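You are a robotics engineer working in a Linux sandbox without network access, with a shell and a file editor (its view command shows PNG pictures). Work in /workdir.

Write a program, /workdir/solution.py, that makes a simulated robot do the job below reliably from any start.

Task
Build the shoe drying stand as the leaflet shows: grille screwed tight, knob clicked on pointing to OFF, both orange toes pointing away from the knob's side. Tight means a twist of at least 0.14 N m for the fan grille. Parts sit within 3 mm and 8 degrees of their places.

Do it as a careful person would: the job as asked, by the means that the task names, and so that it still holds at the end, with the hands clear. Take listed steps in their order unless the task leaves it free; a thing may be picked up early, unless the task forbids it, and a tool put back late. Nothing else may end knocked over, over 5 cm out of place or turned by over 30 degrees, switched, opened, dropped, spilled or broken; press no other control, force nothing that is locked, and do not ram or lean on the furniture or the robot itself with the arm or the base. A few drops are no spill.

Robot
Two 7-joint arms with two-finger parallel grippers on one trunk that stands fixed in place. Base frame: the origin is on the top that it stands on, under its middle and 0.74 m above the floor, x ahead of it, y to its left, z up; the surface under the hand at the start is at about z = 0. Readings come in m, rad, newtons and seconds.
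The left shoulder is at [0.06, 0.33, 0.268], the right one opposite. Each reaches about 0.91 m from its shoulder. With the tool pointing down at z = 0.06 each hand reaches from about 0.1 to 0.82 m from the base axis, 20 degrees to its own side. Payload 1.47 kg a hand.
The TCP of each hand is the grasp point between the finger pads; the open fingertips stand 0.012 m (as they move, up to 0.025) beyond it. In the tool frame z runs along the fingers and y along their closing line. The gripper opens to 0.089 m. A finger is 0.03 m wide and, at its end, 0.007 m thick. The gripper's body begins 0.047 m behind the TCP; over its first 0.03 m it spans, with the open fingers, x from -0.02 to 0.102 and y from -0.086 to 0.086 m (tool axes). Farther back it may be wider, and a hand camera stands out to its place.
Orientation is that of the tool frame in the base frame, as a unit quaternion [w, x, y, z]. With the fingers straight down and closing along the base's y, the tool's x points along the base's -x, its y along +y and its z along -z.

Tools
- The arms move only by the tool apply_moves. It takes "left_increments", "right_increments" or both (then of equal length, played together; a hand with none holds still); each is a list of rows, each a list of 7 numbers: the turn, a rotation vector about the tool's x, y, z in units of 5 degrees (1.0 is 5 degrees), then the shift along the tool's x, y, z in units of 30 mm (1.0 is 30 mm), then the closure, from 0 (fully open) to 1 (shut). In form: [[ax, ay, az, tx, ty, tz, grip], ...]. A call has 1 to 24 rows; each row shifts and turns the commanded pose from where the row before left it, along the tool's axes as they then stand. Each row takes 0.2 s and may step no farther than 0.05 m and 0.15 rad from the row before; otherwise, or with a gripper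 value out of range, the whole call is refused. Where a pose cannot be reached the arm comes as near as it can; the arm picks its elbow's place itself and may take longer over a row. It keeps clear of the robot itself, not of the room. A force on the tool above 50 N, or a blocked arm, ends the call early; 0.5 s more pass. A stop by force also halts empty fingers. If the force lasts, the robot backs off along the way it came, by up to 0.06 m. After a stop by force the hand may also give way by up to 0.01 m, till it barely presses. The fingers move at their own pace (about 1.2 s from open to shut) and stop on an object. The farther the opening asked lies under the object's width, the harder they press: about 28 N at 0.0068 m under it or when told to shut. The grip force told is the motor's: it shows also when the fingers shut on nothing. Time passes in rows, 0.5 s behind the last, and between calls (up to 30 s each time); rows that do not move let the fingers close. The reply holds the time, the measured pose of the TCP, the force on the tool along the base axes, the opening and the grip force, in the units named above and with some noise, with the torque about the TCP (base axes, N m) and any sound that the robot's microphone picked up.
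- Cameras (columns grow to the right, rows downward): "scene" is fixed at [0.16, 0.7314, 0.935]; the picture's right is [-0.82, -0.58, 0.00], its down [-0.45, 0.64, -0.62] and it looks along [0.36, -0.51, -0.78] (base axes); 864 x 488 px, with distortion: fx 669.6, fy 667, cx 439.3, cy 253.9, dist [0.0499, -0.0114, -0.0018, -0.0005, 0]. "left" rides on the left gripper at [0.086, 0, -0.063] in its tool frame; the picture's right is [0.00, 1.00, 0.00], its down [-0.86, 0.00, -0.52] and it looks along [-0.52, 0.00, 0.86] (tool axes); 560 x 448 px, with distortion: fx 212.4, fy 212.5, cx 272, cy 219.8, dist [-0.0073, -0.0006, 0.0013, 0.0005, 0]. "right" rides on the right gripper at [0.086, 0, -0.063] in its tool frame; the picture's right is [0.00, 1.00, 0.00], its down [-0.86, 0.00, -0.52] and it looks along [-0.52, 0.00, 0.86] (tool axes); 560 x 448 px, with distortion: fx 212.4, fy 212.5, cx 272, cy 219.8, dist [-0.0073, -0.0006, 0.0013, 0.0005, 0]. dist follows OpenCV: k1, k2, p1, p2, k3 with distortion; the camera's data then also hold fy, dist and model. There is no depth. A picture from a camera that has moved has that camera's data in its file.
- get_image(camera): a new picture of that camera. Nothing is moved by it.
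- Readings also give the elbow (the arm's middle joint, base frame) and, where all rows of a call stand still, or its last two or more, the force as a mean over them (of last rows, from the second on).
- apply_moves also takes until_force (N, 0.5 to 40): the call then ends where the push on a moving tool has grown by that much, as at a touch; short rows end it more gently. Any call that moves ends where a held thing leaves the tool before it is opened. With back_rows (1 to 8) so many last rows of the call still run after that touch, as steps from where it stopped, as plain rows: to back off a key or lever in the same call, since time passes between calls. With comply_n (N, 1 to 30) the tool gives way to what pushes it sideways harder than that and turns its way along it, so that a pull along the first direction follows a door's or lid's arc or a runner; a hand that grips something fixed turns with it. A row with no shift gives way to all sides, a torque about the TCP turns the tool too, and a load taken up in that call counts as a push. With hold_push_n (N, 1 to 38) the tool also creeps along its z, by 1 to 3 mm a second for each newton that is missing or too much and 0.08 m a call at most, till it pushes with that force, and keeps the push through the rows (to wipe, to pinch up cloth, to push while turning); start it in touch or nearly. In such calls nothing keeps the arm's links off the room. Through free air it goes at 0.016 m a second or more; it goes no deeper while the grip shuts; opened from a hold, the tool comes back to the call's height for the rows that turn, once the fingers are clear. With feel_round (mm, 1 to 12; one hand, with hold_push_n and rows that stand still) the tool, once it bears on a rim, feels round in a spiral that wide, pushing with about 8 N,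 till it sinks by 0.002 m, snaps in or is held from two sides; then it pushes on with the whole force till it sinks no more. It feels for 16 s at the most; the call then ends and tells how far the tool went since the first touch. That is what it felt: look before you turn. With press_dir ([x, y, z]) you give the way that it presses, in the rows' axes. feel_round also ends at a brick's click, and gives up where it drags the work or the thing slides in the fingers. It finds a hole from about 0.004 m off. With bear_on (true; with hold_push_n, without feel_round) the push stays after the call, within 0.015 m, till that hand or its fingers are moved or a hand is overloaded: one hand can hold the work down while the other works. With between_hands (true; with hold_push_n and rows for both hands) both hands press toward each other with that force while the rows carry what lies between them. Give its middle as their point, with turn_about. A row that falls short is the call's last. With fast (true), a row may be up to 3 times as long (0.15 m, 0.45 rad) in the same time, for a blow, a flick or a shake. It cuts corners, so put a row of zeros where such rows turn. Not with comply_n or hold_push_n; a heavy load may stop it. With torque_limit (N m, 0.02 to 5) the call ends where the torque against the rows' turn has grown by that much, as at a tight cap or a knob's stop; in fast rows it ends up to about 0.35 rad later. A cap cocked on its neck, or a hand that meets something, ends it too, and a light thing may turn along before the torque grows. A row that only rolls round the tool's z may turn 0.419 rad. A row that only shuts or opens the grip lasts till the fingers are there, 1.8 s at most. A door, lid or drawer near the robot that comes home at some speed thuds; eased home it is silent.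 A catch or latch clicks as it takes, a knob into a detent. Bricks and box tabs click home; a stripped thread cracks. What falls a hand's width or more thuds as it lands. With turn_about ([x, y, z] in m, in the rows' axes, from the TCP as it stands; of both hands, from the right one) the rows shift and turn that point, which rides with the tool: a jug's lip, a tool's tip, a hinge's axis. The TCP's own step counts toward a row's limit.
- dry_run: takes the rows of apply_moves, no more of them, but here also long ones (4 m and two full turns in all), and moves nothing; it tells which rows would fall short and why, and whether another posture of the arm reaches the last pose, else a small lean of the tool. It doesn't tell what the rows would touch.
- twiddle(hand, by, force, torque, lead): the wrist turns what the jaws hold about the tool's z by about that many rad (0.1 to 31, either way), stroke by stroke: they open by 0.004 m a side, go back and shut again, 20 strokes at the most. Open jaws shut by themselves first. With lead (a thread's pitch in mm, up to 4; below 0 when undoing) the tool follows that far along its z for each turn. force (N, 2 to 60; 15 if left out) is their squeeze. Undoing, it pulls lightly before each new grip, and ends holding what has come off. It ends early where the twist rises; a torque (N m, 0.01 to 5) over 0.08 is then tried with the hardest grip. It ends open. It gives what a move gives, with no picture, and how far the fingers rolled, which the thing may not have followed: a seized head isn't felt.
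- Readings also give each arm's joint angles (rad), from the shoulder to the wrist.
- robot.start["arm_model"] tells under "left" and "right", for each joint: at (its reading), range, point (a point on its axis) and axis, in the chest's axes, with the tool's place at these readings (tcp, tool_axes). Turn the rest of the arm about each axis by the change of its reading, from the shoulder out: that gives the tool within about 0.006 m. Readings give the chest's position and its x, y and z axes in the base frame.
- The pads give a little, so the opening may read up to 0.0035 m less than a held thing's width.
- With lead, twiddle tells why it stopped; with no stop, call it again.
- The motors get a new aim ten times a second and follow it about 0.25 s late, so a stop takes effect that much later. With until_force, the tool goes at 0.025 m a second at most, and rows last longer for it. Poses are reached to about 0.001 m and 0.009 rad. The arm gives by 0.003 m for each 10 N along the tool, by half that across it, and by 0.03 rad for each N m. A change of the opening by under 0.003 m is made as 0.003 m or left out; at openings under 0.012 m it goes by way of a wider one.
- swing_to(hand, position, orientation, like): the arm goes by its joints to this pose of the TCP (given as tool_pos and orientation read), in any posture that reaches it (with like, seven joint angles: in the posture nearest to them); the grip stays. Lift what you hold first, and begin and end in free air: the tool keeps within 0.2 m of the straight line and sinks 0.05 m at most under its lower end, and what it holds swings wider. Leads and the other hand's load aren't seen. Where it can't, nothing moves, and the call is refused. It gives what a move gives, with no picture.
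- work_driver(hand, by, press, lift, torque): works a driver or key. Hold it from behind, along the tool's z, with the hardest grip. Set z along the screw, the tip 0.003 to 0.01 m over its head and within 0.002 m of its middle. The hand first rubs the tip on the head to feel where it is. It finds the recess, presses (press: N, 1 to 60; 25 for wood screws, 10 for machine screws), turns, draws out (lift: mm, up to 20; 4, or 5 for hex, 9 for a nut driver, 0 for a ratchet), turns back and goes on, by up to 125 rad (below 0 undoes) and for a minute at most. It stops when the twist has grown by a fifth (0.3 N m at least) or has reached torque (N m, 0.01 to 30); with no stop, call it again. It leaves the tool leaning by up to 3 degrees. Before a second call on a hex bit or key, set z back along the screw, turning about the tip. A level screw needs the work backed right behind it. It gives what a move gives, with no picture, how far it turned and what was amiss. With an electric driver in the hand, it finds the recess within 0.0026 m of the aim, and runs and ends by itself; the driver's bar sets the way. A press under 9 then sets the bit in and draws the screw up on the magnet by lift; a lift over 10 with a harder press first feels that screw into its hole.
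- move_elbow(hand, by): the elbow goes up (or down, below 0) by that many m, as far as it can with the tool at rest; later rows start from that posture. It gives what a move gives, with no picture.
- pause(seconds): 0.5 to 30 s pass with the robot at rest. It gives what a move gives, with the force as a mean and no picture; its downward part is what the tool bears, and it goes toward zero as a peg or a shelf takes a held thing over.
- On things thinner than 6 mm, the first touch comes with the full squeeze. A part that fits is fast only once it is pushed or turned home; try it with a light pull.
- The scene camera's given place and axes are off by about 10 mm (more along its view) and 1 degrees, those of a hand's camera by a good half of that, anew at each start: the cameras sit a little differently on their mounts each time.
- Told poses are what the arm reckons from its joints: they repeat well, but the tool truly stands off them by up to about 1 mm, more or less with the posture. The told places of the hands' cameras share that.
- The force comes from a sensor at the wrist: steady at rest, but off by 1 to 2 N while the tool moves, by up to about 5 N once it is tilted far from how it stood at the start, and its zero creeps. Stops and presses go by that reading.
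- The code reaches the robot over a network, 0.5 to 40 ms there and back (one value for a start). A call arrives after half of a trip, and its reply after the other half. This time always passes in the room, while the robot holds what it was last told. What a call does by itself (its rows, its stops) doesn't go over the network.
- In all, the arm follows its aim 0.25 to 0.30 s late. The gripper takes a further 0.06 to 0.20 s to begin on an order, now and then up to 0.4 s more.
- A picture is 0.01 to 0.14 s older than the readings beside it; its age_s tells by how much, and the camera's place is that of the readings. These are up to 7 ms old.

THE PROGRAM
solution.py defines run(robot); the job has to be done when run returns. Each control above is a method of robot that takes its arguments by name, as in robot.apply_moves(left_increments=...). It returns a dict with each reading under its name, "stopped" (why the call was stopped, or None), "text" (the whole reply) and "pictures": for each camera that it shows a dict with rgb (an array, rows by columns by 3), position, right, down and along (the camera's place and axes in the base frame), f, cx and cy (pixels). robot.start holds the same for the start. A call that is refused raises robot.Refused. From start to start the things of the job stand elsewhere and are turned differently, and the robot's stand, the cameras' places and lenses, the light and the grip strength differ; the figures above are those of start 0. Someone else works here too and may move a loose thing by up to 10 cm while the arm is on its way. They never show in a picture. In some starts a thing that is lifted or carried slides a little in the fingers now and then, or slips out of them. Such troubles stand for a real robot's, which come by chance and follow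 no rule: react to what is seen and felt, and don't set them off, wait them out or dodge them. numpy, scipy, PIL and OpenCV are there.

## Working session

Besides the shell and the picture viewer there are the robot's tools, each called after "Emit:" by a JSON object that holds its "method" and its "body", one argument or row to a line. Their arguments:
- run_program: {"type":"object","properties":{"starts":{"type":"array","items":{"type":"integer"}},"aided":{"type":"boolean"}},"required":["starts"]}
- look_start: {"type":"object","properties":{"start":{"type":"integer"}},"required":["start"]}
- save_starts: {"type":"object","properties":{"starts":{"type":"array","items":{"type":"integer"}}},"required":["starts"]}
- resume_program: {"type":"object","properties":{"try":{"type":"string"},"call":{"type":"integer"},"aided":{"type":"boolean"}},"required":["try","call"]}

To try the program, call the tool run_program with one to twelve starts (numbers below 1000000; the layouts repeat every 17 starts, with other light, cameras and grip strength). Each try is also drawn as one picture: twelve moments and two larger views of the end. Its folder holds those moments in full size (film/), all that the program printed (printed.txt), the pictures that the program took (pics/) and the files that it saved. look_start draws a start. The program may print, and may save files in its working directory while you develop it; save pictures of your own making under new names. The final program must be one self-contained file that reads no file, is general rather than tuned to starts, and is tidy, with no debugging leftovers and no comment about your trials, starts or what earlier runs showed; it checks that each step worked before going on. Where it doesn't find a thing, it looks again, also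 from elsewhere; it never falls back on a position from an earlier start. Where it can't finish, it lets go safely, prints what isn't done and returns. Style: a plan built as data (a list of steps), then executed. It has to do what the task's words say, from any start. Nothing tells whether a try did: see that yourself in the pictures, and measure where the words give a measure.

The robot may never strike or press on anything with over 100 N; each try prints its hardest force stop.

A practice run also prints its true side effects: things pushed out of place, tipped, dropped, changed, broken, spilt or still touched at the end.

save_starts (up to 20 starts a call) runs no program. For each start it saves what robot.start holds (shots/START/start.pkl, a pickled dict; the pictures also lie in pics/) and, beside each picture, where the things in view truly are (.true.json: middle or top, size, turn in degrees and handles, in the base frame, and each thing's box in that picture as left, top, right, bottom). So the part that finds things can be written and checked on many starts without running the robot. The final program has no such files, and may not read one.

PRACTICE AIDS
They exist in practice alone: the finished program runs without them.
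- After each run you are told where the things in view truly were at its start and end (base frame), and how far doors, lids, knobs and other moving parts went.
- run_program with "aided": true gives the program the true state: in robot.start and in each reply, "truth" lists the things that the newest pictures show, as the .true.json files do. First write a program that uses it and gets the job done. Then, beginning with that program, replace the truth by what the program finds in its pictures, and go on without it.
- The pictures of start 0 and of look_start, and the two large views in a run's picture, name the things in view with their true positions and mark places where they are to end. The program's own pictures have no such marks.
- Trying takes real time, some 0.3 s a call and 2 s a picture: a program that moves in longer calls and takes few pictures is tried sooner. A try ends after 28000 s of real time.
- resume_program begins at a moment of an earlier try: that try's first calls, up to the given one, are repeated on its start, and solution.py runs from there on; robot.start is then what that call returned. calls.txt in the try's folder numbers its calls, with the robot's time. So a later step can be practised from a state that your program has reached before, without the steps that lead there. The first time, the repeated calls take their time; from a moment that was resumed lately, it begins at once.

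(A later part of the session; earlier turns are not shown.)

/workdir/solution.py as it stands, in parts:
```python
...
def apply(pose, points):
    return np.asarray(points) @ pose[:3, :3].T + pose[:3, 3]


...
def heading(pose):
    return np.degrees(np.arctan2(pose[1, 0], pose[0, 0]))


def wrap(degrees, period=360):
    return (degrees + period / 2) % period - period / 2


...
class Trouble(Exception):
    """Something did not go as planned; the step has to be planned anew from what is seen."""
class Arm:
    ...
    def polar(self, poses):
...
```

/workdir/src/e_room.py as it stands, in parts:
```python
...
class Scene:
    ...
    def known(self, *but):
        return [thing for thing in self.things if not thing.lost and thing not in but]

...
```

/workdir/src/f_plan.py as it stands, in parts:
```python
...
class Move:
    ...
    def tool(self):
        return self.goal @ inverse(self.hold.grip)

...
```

```bash
cd /workdir && cat > dev/tail.py <<'EOF'


import pickle as _pk, time as _time, traceback as _tb
_run = run
_T = []
def _tr(*a): _T.append(' '.join(str(x) for x in a))
_NAMES={'base':'drying stand base','long duct':'long air duct','short duct':'short air duct','nozzle':'shoe nozzle','paddle':'glove paddle','filter':'odor filter','knob':'timer knob','grille':'fan grille','fan wheel':'fan wheel'}
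class _Rec:
    def __init__(s, robot): s.r=robot; s.start=robot.start; s.Refused=robot.Refused; s.log=[]; s.truth=[]; s.pics=0
    def strip(s,r):
        r=dict(r); r['pictures']={c:{k:v for k,v in p.items() if k!='rgb'} for c,p in r.get('pictures',{}).items()}; return r
    def __getattr__(s, name):
        f=getattr(s.r,name)
        def call(**kw):
            try: r=f(**kw)
            except s.r.Refused as e: s.log.append((name,kw,str(e))); _tr('  REFUSED',name,e); raise
            s.log.append((name,kw,s.strip(r)))
            if name=='get_image': s.truth=r.get('truth',[]); s.pics+=1
            h=kw.get('hand') or ('left' if 'left_increments' in kw else 'right')
            opts={k:v for k,v in kw.items() if not k.endswith('increments') and k!='hand'}
            extra=[l[:130] for l in r['text'].split('\n') if l and not l.startswith(('clock','left_','right_','chest','truth'))]
            if name!='get_image' and (extra or set(opts)-{'until_force'}):
                _tr(f"    #{len(s.log)} {h[0]} {opts} z={r[h+'_tool_pos'][2]} F={r[h+'_ft_force']} M={r[h+'_torque']} w={r[h+'_opening']}",*extra)
            return r
        return call
def _err(th):
    c=[t for t in _rec.truth if t['name']==_NAMES.get(th.kind.name)]
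    if not c: return ''
    P=apply(th.pose,np.vstack(th.kind.shape.solids)); L=np.vstack(th.kind.shape.solids); m=apply(th.pose,(L.min(0)+L.max(0))/2)
    t=min(c,key=lambda t:np.linalg.norm(np.array(t['centre'])-m))
    return f"err={((m-t['centre'])*1000).round(1)} yaw={round(wrap(heading(th.pose)-t['yaw'],th.kind.period),1) if th.kind.period else 0} tilt={t.get('tilt')}"
def _hook(cls,name,before=None,after=None):
    f=getattr(cls,name)
    def g(s,*a,**k):
        if before: before(s,*a)
        r=f(s,*a,**k)
        if after: after(s,r,*a)
        return r
    setattr(cls,name,g)
_support=support
def support(thing,views,blockers):
    r=_support(thing,views,blockers); import sys
    c=sys._getframe(1).f_code.co_name
    if c in('review','carry','regauge') : _tr(f"      {c} {thing.kind.name} p{_rec.pics} n{len(views)} {r[0]:.2f}/{r[1]}",_err(thing))
    return r
_hook(Builder,'take',lambda s,h:_tr(f"TAKE #{len(_rec.log)} t={h.arm.readings['clock']} {h.thing.kind.name} {h.arm.hand} {h.arm.polar(h.tool).round(2)} cost {h.cost:.1f}"),lambda s,r,h:_tr('    held',f"p{_rec.pics} w={h.arm.opening}",_err(h.thing),'grip',(h.grip[:3,3]*1000).round(1)))
_hook(Builder,'insert',lambda s,m:_tr(f"  INSERT {m.seat.name} {m.hold.arm.polar(m.tool).round(2)} home z={m.tool[2,3]:.4f}"))
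_hook(Builder,'set_down',lambda s,m:_tr(f"  SETDOWN {m.hold.arm.polar(m.tool).round(2)}"))
_hook(Watcher,'gauge',None,lambda s,r,p,seat,v:_tr(f"    gauge {seat.name} p{_rec.pics} {r*1000:.1f} sup={_support(p,v,s.scene.known(p))[0]:.2f}",_err(p)))
_hook(Watcher,'look_at',lambda s,p,*a:_tr('LOOK AT',np.round(p,2)))
_hook(Watcher,'survey',lambda s:_tr('SURVEY'))
_init=Trouble.__init__
def _i(s,*a): _tr('!!! TROUBLE',f'#{len(_rec.log)} p{_rec.pics}',*a); _init(s,*a)
Trouble.__init__=_i
def run(robot):
    global _rec
    np.set_printoptions(suppress=True,linewidth=200)
    _rec=_Rec(robot); t=_time.process_time()
    try: _run(_rec)
    except Exception: print(_tb.format_exc()[-900:]); _tr(_tb.format_exc())
    finally:
        print(f'cpu {_time.process_time()-t:.0f}s calls {len(_rec.log)} pics {_rec.pics}')
        _pk.dump((_rec.strip(robot.start),_rec.log),open('rec.pkl','wb')); open('trace.txt','w').write('\n'.join(_T)+'\n')
EOF
cat > dev/build.sh <<'EOF'
#!/bin/bash
cd /workdir
if [ "$1" = final ]; then cat src/*.py > solution.py; else cat src/*.py dev/tail.py $1 > solution.py; fi
python -m py_compile solution.py && rm -rf __pycache__ && wc -l solution.py
EOF
chmod +x dev/build.sh; dev/build.sh
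```

```text
1724 solution.py
```

Emit:
{"method": "run_program", "body": {
  "starts": [0],
  "aided": true
}}

```text
start 0: the program ran to its end; ended at 160 s after 86 calls; force stops 0; side effects: none; picture: runs/013_start0/film.png
truly, at the start (base frame, m): drying stand base middle [0.504, 0.044, 0.039], turned -97.0 degrees; long air duct middle [0.301, 0.311, 0.048], turned 38.0 degrees; long air duct middle [0.218, -0.067, 0.048], turned 143.0 degrees; long air duct middle [0.503, 0.373, 0.048], turned -61.0 degrees; long air duct middle [0.246, -0.208, 0.048], turned 141.0 degrees; short air duct middle [0.447, 0.265, 0.036], turned 178.0 degrees; shoe nozzle middle [0.363, 0.02, 0.029], turned 158.0 degrees; glove paddle middle [0.584, 0.39, 0.04], turned -71.0 degrees; short air duct middle [0.448, -0.169, 0.036], turned -86.0 degrees; shoe nozzle middle [0.466, -0.321, 0.029], turned 21.0 degrees; glove paddle middle [0.334, -0.183, 0.04], turned -9.0 degrees; fan wheel middle [0.412, 0.41, 0.017], turned 48.0 degrees; odor filter middle [0.347, -0.09, 0.023], turned 68.0 degrees; fan grille middle [0.166, 0.112, 0.011], turned 49.0 degrees; timer knob middle [0.312, 0.119, 0.009], turned 160.0 degrees
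truly, at the end (base frame, m): drying stand base middle [0.504, 0.044, 0.039], turned -97.0 degrees; long air duct middle [0.301, 0.311, 0.048], turned 38.0 degrees; long air duct middle [0.218, -0.067, 0.048], turned 143.0 degrees; long air duct middle [0.503, 0.373, 0.048], turned -61.0 degrees; long air duct middle [0.246, -0.208, 0.048], turned 141.0 degrees; short air duct middle [0.447, 0.265, 0.036], turned 178.0 degrees; shoe nozzle middle [0.363, 0.02, 0.029], turned 158.0 degrees; glove paddle middle [0.584, 0.39, 0.04], turned -71.0 degrees; short air duct middle [0.448, -0.169, 0.036], turned -86.0 degrees; shoe nozzle middle [0.466, -0.321, 0.029], turned 21.0 degrees; glove paddle middle [0.334, -0.183, 0.04], turned -9.0 degrees; fan wheel middle [0.473, 0.048, 0.069], turned -13.0 degrees; odor filter middle [0.347, -0.09, 0.023], turned 68.0 degrees; fan grille middle [0.166, 0.112, 0.011], turned 49.0 degrees; timer knob middle [0.312, 0.119, 0.009], turned 160.0 degrees
Trouble at 'put the fan wheel on its pin': the fan wheel is not where it was
Trouble at 'set the grille on the housing': the right arm did not get there: it fell short
Trouble at 'find the base and all parts': no free way for the right arm
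Trouble at 'find the base and all parts': no free way for the right arm
Trouble at 'find the base and all parts': no free way for the right arm
Trouble at 'find the base and all parts': no free way for the right arm
Trouble at 'find the base and all parts': no free way for the right arm
Trouble at 'find the base and all parts': no free way for the right arm
Not done: find the base and all parts; have the base within reach; lay out the parts that are hard to get at; put the fan wheel on its pin; set the grille on the housing; screw the grille tight; set the knob on its shaft, pointing to OFF; click the knob on; put the filter in its slot; put the long ducts on the base; put the short ducts on the rear long ducts; put the nozzles on the short ducts, toes away from the knob's side; put the paddles on the front long ducts; check the stand; take the hands away
cpu 12s calls 86 pics 23
```

```bash
cd /workdir && cat runs/013_start0/trace.txt | cut -c1-260; wc -l src/*.py
```

```text
SURVEY
    #1 l {} z=0.3645 F=[0.0, 0.1, -0.1] M=[-0.02, 0.01, 0.0] w=0.0889 left joints allow a turn about the tool's z of: [0.698, -5.76]
    #2 r {} z=0.3595 F=[0.1, 0.0, 0.0] M=[0.0, 0.01, 0.0] w=0.0889 right joints allow a turn about the tool's z of: [5.76, -1.396]
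    #3 r {} z=0.3615 F=[0.1, 0.2, 0.0] M=[-0.03, 0.02, 0.0] w=0.0889 right joints allow a turn about the tool's z of: [6.283, -2.618]
    #4 r {} z=0.3606 F=[0.1, 0.2, 0.1] M=[-0.02, 0.03, 0.01] w=0.0889 right joints allow a turn about the tool's z of: [6.283, -2.618]
    #5 l {} z=0.3649 F=[-0.2, -0.1, 0.1] M=[0.0, -0.04, 0.0] w=0.0889 left joints allow a turn about the tool's z of: [1.571, -5.76]
    #6 l {} z=0.3392 F=[0.1, 0.4, -0.4] M=[-0.06, 0.03, 0.0] w=0.0889 left joints allow a turn about the tool's z of: [1.396, -5.76]
    #8 l {} z=0.3402 F=[0.0, 0.0, -0.2] M=[0.0, 0.0, -0.01] w=0.0889 left joints allow a turn about the tool's z of: [2.443, -4.712]
    #10 l {} z=0.3401 F=[0.0, 0.2, -0.3] M=[-0.04, 0.0, 0.0] w=0.0889 left joints allow a turn about the tool's z of: [4.014, -3.316]
    #12 l {} z=0.3394 F=[-0.2, 0.7, -0.5] M=[-0.07, -0.01, 0.0] w=0.0889 left joints allow a turn about the tool's z of: [4.189, -2.094]
    #14 l {} z=0.3404 F=[0.1, 0.0, -0.1] M=[-0.01, 0.02, -0.01] w=0.0889 left joints allow a turn about the tool's z of: [5.585, -0.524]
    #16 l {} z=0.3405 F=[0.0, 0.0, 0.1] M=[-0.01, -0.02, 0.0] w=0.0889 left joints allow a turn about the tool's z of: [5.236, -1.222]
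    #17 l {} z=0.33 F=[-0.2, -0.1, -0.1] M=[0.01, -0.03, -0.01] w=0.0889 left joints allow a turn about the tool's z of: [5.236, -1.222]
    #19 l {} z=0.3297 F=[-0.3, -0.3, -0.1] M=[0.03, -0.05, -0.01] w=0.0889 left joints allow a turn about the tool's z of: [2.793, -3.491]
    #20 l {} z=0.3298 F=[-0.1, -0.3, 0.1] M=[0.04, -0.01, -0.01] w=0.0889 left joints allow a turn about the tool's z of: [1.047, -5.411]
    #22 r {} z=0.3606 F=[0.0, 0.2, 0.1] M=[-0.02, 0.0, 0.01] w=0.0889 right joints allow a turn about the tool's z of: [6.283, -2.618]
    #23 l {} z=0.3599 F=[-0.1, 0.0, -0.1] M=[0.0, -0.01, 0.0] w=0.0889 left joints allow a turn about the tool's z of: [0.873, -5.411]
    #24 l {} z=0.3594 F=[0.0, 0.0, 0.1] M=[-0.01, 0.0, -0.01] w=0.0889 left joints allow a turn about the tool's z of: [2.618, -6.283]
    #25 l {} z=0.3608 F=[0.2, -0.2, 0.1] M=[0.02, 0.04, 0.0] w=0.0889 left joints allow a turn about the tool's z of: [2.618, -6.283]
    #26 r {} z=0.359 F=[0.2, 0.0, 0.1] M=[0.0, 0.03, 0.0] w=0.0889 right joints allow a turn about the tool's z of: [5.585, -1.571]
    #27 r {} z=0.3601 F=[0.0, 0.1, 0.0] M=[-0.01, -0.01, 0.0] w=0.0889 right joints allow a turn about the tool's z of: [5.585, -1.571]
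    #28 r {} z=0.3403 F=[0.0, 0.1, 0.2] M=[-0.02, 0.01, 0.01] w=0.0889 right joints allow a turn about the tool's z of: [5.585, -1.571]
    #30 r {} z=0.3401 F=[0.0, 0.2, 0.1] M=[-0.02, 0.01, 0.01] w=0.0889 right joints allow a turn about the tool's z of: [4.538, -2.443]
    #32 r {} z=0.3396 F=[0.0, 0.2, 0.0] M=[-0.04, 0.01, 0.01] w=0.0889 right joints allow a turn about the tool's z of: [3.316, -4.014]
    #34 r {} z=0.3405 F=[0.2, 0.0, 0.0] M=[-0.01, 0.04, 0.01] w=0.0889 right joints allow a turn about the tool's z of: [2.094, -5.061]
    #36 r {} z=0.3416 F=[0.4, 0.3, 0.3] M=[-0.03, 0.07, 0.01] w=0.0889 right joints allow a turn about the tool's z of: [0.524, -5.585]
    #37 r {} z=0.3388 F=[0.2, 0.2, 0.0] M=[-0.03, 0.04, 0.01] w=0.0889 right joints allow a turn about the tool's z of: [0.524, -5.585]
    #39 r {} z=0.3388 F=[0.0, 0.0, -0.4] M=[-0.01, 0.0, 0.01] w=0.0889 right joints allow a turn about the tool's z of: [1.396, -4.887]
    #40 r {} z=0.3307 F=[0.2, 0.0, 0.1] M=[0.0, 0.03, 0.01] w=0.0889 right joints allow a turn about the tool's z of: [1.396, -4.887]
    #42 r {} z=0.3304 F=[0.1, 0.0, 0.0] M=[-0.01, 0.01, 0.0] w=0.0889 right joints allow a turn about the tool's z of: [3.491, -2.793]
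    #43 r {} z=0.3306 F=[-0.1, -0.1, -0.5] M=[-0.01, 0.01, 0.01] w=0.0889 right joints allow a turn about the tool's z of: [5.585, -0.698]
TAKE #44 t=64.2 fan wheel left [ 0.36 12.81  0.05 -0.   -0.   17.19] cost 0.0
    #45 r {} z=0.3595 F=[0.2, 0.1, -0.4] M=[-0.02, 0.03, 0.01] w=0.0889 right joints allow a turn about the tool's z of: [5.585, -0.698]
    #46 r {} z=0.36 F=[0.2, 0.0, 0.1] M=[0.0, 0.03, 0.01] w=0.0889 right joints allow a turn about the tool's z of: [6.283, -2.618]
    #47 l {} z=0.3594 F=[-0.2, 0.1, 0.0] M=[-0.01, -0.04, -0.01] w=0.0889 left joints allow a turn about the tool's z of: [3.316, -4.014]
    #48 l {} z=0.3615 F=[-0.2, -0.2, 0.0] M=[0.02, -0.02, 0.0] w=0.0889 left joints allow a turn about the tool's z of: [3.316, -4.014]
    #49 l {} z=0.0837 F=[-0.4, 0.0, 0.1] M=[0.0, -0.05, 0.0] w=0.0889 left joints allow a turn about the tool's z of: [3.316, -3.491]
    #50 l {} z=0.0834 F=[-0.1, 0.2, 0.0] M=[-0.03, -0.01, 0.0] w=0.0281 left joints allow a turn about the tool's z of: [3.316, -3.491]
      review long duct p15 n1 0.84/30 err=[-0.1 -0.5 -0. ] yaw=0.4 tilt=0
      review long duct p15 n1 0.55/203 err=[-0.3 -0.4 -0. ] yaw=1.8 tilt=0
      review short duct p15 n1 0.65/122 err=[-0.2 -0.9 -0.5] yaw=1.4 tilt=0
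      review fan wheel p15 n1 0.01/136 err=[-19.5 -60.3  -0. ] yaw=0 tilt=0
!!! TROUBLE #51 p15 the fan wheel is not where it was
LOOK AT [0.41 0.41 0.02]
    #52 l {} z=0.2005 F=[-0.1, 0.0, -0.4] M=[0.0, -0.02, 0.0] w=0.0281 left joints allow a turn about the tool's z of: [3.316, -3.665]
    #53 l {} z=0.1995 F=[-0.2, 0.0, 0.0] M=[-0.01, -0.02, -0.01] w=0.0281 left joints allow a turn about the tool's z of: [5.411, -1.571]
    #55 l {} z=0.2001 F=[-0.3, -0.1, -0.4] M=[0.01, -0.03, 0.0] w=0.0281 left joints allow a turn about the tool's z of: [3.84, -3.142]
    #57 l {} z=0.2004 F=[-0.2, -0.1, -0.2] M=[0.01, -0.04, 0.0] w=0.0281 left joints allow a turn about the tool's z of: [2.269, -4.712]
    #59 l {} z=0.2004 F=[-0.2, -0.1, 0.1] M=[0.0, -0.02, 0.0] w=0.0281 left joints allow a turn about the tool's z of: [0.698, -6.283]
      review base p19 n4 0.49/495 err=[ 2.4  0.6 -0. ] yaw=0.5 tilt=0
      review nozzle p19 n1 0.75/84 err=[ 2.  -2.3  0.1] yaw=0.1 tilt=0
      review nozzle p19 n1 0.45/4 err=[0.9 0.2 0.1] yaw=-0.4 tilt=0
      review paddle p19 n4 0.71/238 err=[ 0.4  0.7 -0. ] yaw=0.4 tilt=0
      review filter p19 n1 0.52/7 err=[ 1.3 -2.3 -0. ] yaw=3.3 tilt=0
      review knob p19 n2 0.70/45 err=[ 1.2 -0.8 -0. ] yaw=3.0 tilt=0
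      review long duct p19 n4 0.68/298 err=[ 0.9  0.2 -0. ] yaw=-0.1 tilt=0
      review long duct p19 n4 0.71/415 err=[ 0.   0.8 -0. ] yaw=-0.5 tilt=0
      review grille p19 n2 0.44/191 err=[-0.1 -1.9 -0. ] yaw=0 tilt=0
      review short duct p19 n1 0.44/20 err=[ 2.  -1.7 -0.5] yaw=2.1 tilt=0
      review short duct p19 n4 0.56/369 err=[ 0.2  0.5 -0.5] yaw=-0.1 tilt=0
      review fan wheel p19 n4 0.01/323 err=[-20.7 -60.5  -0. ] yaw=0 tilt=0
TAKE #60 t=100.7 fan wheel left [ 0.4  20.9   0.05 -0.   -0.   39.1 ] cost 0.1
    #61 l {} z=0.2001 F=[-0.6, -0.4, 0.1] M=[0.04, -0.07, -0.01] w=0.0281 left joints allow a turn about the tool's z of: [2.094, -4.712]
    #62 l {} z=0.2012 F=[0.1, -0.3, 0.2] M=[0.04, 0.01, 0.0] w=0.0281 left joints allow a turn about the tool's z of: [3.665, -3.142]
    #63 l {} z=0.0834 F=[-0.3, -0.5, 0.0] M=[0.06, -0.04, -0.01] w=0.0281 left joints allow a turn about the tool's z of: [4.538, -2.269]
    #64 l {} z=0.0829 F=[-0.2, 0.0, 0.1] M=[0.0, 0.0, 0.0] w=0.0281 left joints allow a turn about the tool's z of: [4.538, -2.269]
      review long duct p20 n1 0.71/135 err=[ 0.5 -1.  -0. ] yaw=2.0 tilt=0
      review fan wheel p20 n1 0.50/131 err=[-0.   0.6 -0. ] yaw=0 tilt=0
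    #66 l {'until_force': 6} z=0.0483 F=[-0.4, -0.3, 0.2] M=[0.03, -0.05, 0.0] w=0.0281 left joints allow a turn about the tool's z of: [4.538, -2.269]
    #67 l {} z=0.0482 F=[-0.4, 0.0, 0.1] M=[0.0, -0.05, -0.01] w=0.0141 left joints allow a turn about the tool's z of: [4.538, -2.269]
    held p21 w=0.0141 err=[-0.3  0.2 -0. ] yaw=0 tilt=0 grip [ 0.7  1.2 48.2]
  INSERT fan wheel [  0.5  -34.2    0.1    0.23   0.04  39.64] home z=0.1002
    #69 l {} z=0.0687 F=[0.0, -0.3, 0.0] M=[0.05, 0.02, 0.0] w=0.0141 left joints allow a turn about the tool's z of: [4.538, -2.269]
    #70 l {} z=0.1663 F=[0.0, -0.2, -0.1] M=[0.03, 0.01, 0.0] w=0.0141 left joints allow a turn about the tool's z of: [3.665, -3.142]
    #71 l {} z=0.1652 F=[0.1, -0.3, -0.3] M=[0.03, 0.04, -0.01] w=0.0141 left joints allow a turn about the tool's z of: [4.538, -2.269]
    #72 l {} z=0.1487 F=[-0.1, -0.2, -0.2] M=[0.02, -0.01, 0.01] w=0.0141 left joints allow a turn about the tool's z of: [4.538, -2.269]
      carry fan wheel p22 n1 0.57/104 err=[0.8 0.2 1.1] yaw=0 tilt=0
      carry fan wheel p22 n1 0.46/100 err=[-0.4  0.1 -0.5] yaw=0 tilt=0
      review base p22 n1 0.68/708 err=[ 0.1  1.1 -0. ] yaw=0.3 tilt=0
    #74 l {'until_force': 6} z=0.1291 F=[-0.5, -0.5, -0.4] M=[0.07, -0.05, 0.0] w=0.0141 left joints allow a turn about the tool's z of: [4.538, -2.269]
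    #75 l {'until_force': 6} z=0.1234 F=[0.3, -0.3, 0.2] M=[0.02, -0.05, -0.01] w=0.0141 left joints allow a turn about the tool's z of: [4.538, -2.269] stopped in row 6 (left hand): the force on the tool changed by as much as was asked; the commanded pose now
    #76 l {'hold_push_n': 9, 'comply_n': 2} z=0.1073 F=[2.1, -2.4, 0.9] M=[-0.07, -0.04, -0.01] w=0.0141 left joints allow a turn about the tool's z of: [4.538, -2.269]
    #77 l {'hold_push_n': 10, 'feel_round': 4} z=0.0987 F=[-11.5, 5.9, 12.5] M=[0.01, 0.15, 0.04] w=0.0133 left joints allow a turn about the tool's z of: [4.538, -2.269] the left tool went since the first touch: [0.0009, -0.0002, -0.0013]
    #78 l {'hold_push_n': 14, 'comply_n': 2} z=0.0987 F=[-1.7, 0.5, 12.6] M=[-0.01, 0.12, -0.03] w=0.0133 left joints allow a turn about the tool's z of: [4.538, -2.269]
    #79 l {} z=0.0985 F=[0.1, -0.1, -0.1] M=[0.01, 0.02, -0.01] w=0.0205 left joints allow a turn about the tool's z of: [4.538, -2.269]
    #80 l {} z=0.1312 F=[0.0, -0.1, 0.0] M=[0.01, 0.01, -0.01] w=0.0205 left joints allow a turn about the tool's z of: [4.538, -2.269]
      review base p23 n1 0.62/745 err=[-0.2  1.  -0. ] yaw=0.2 tilt=0
    gauge fan wheel p23 0.3 sup=0.84 err=[-1.1  0.7  0.3] yaw=0 tilt=0
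TAKE #81 t=146.7 grille right [ 0.45 76.47  0.03 -0.   -0.   13.53] cost 0.2
    #82 l {} z=0.3595 F=[0.0, -0.1, 0.0] M=[0.01, -0.01, -0.01] w=0.0205 left joints allow a turn about the tool's z of: [4.538, -2.269]
    #83 l {} z=0.3621 F=[0.0, -0.3, 0.0] M=[0.03, 0.02, 0.0] w=0.0205 left joints allow a turn about the tool's z of: [5.411, -3.491]
    #84 l {} z=0.3608 F=[-0.1, -0.3, -0.1] M=[0.03, -0.01, -0.01] w=0.0205 left joints allow a turn about the tool's z of: [5.411, -3.491]
    #85 r {} z=0.3586 F=[0.3, -0.4, -0.8] M=[0.03, 0.05, 0.01] w=0.0889 right joints allow a turn about the tool's z of: [0.175, -0.524]
    #86 r {} z=0.291 F=[0.5, -0.3, -0.3] M=[0.03, 0.06, 0.01] w=0.0889 right hand out of reach, approached as far as the arm can: row 2 (row 2: the arm would meet the other arm; short by 0.005 m and 0. right joints allow a turn about the tool's z of: [0.873, 0
!!! TROUBLE #86 p23 the right arm did not get there: it fell short
LOOK AT [0.17 0.11 0.01]
!!! TROUBLE #86 p23 no free way for the right arm
LOOK AT [0.17 0.11 0.01]
!!! TROUBLE #86 p23 no free way for the right arm
LOOK AT [0.17 0.11 0.01]
!!! TROUBLE #86 p23 no free way for the right arm
LOOK AT [0.17 0.11 0.01]
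!!! TROUBLE #86 p23 no free way for the right arm
LOOK AT [0.17 0.11 0.01]
!!! TROUBLE #86 p23 no free way for the right arm
LOOK AT [0.17 0.11 0.01]
!!! TROUBLE #86 p23 no free way for the right arm
  196 src/a_geometry.py
  179 src/b_kit.py
  142 src/c_arm.py
  337 src/d_sight.py
   88 src/e_room.py
  241 src/f_plan.py
  166 src/g_watch.py
  312 src/h_build.py
 1661 total
```

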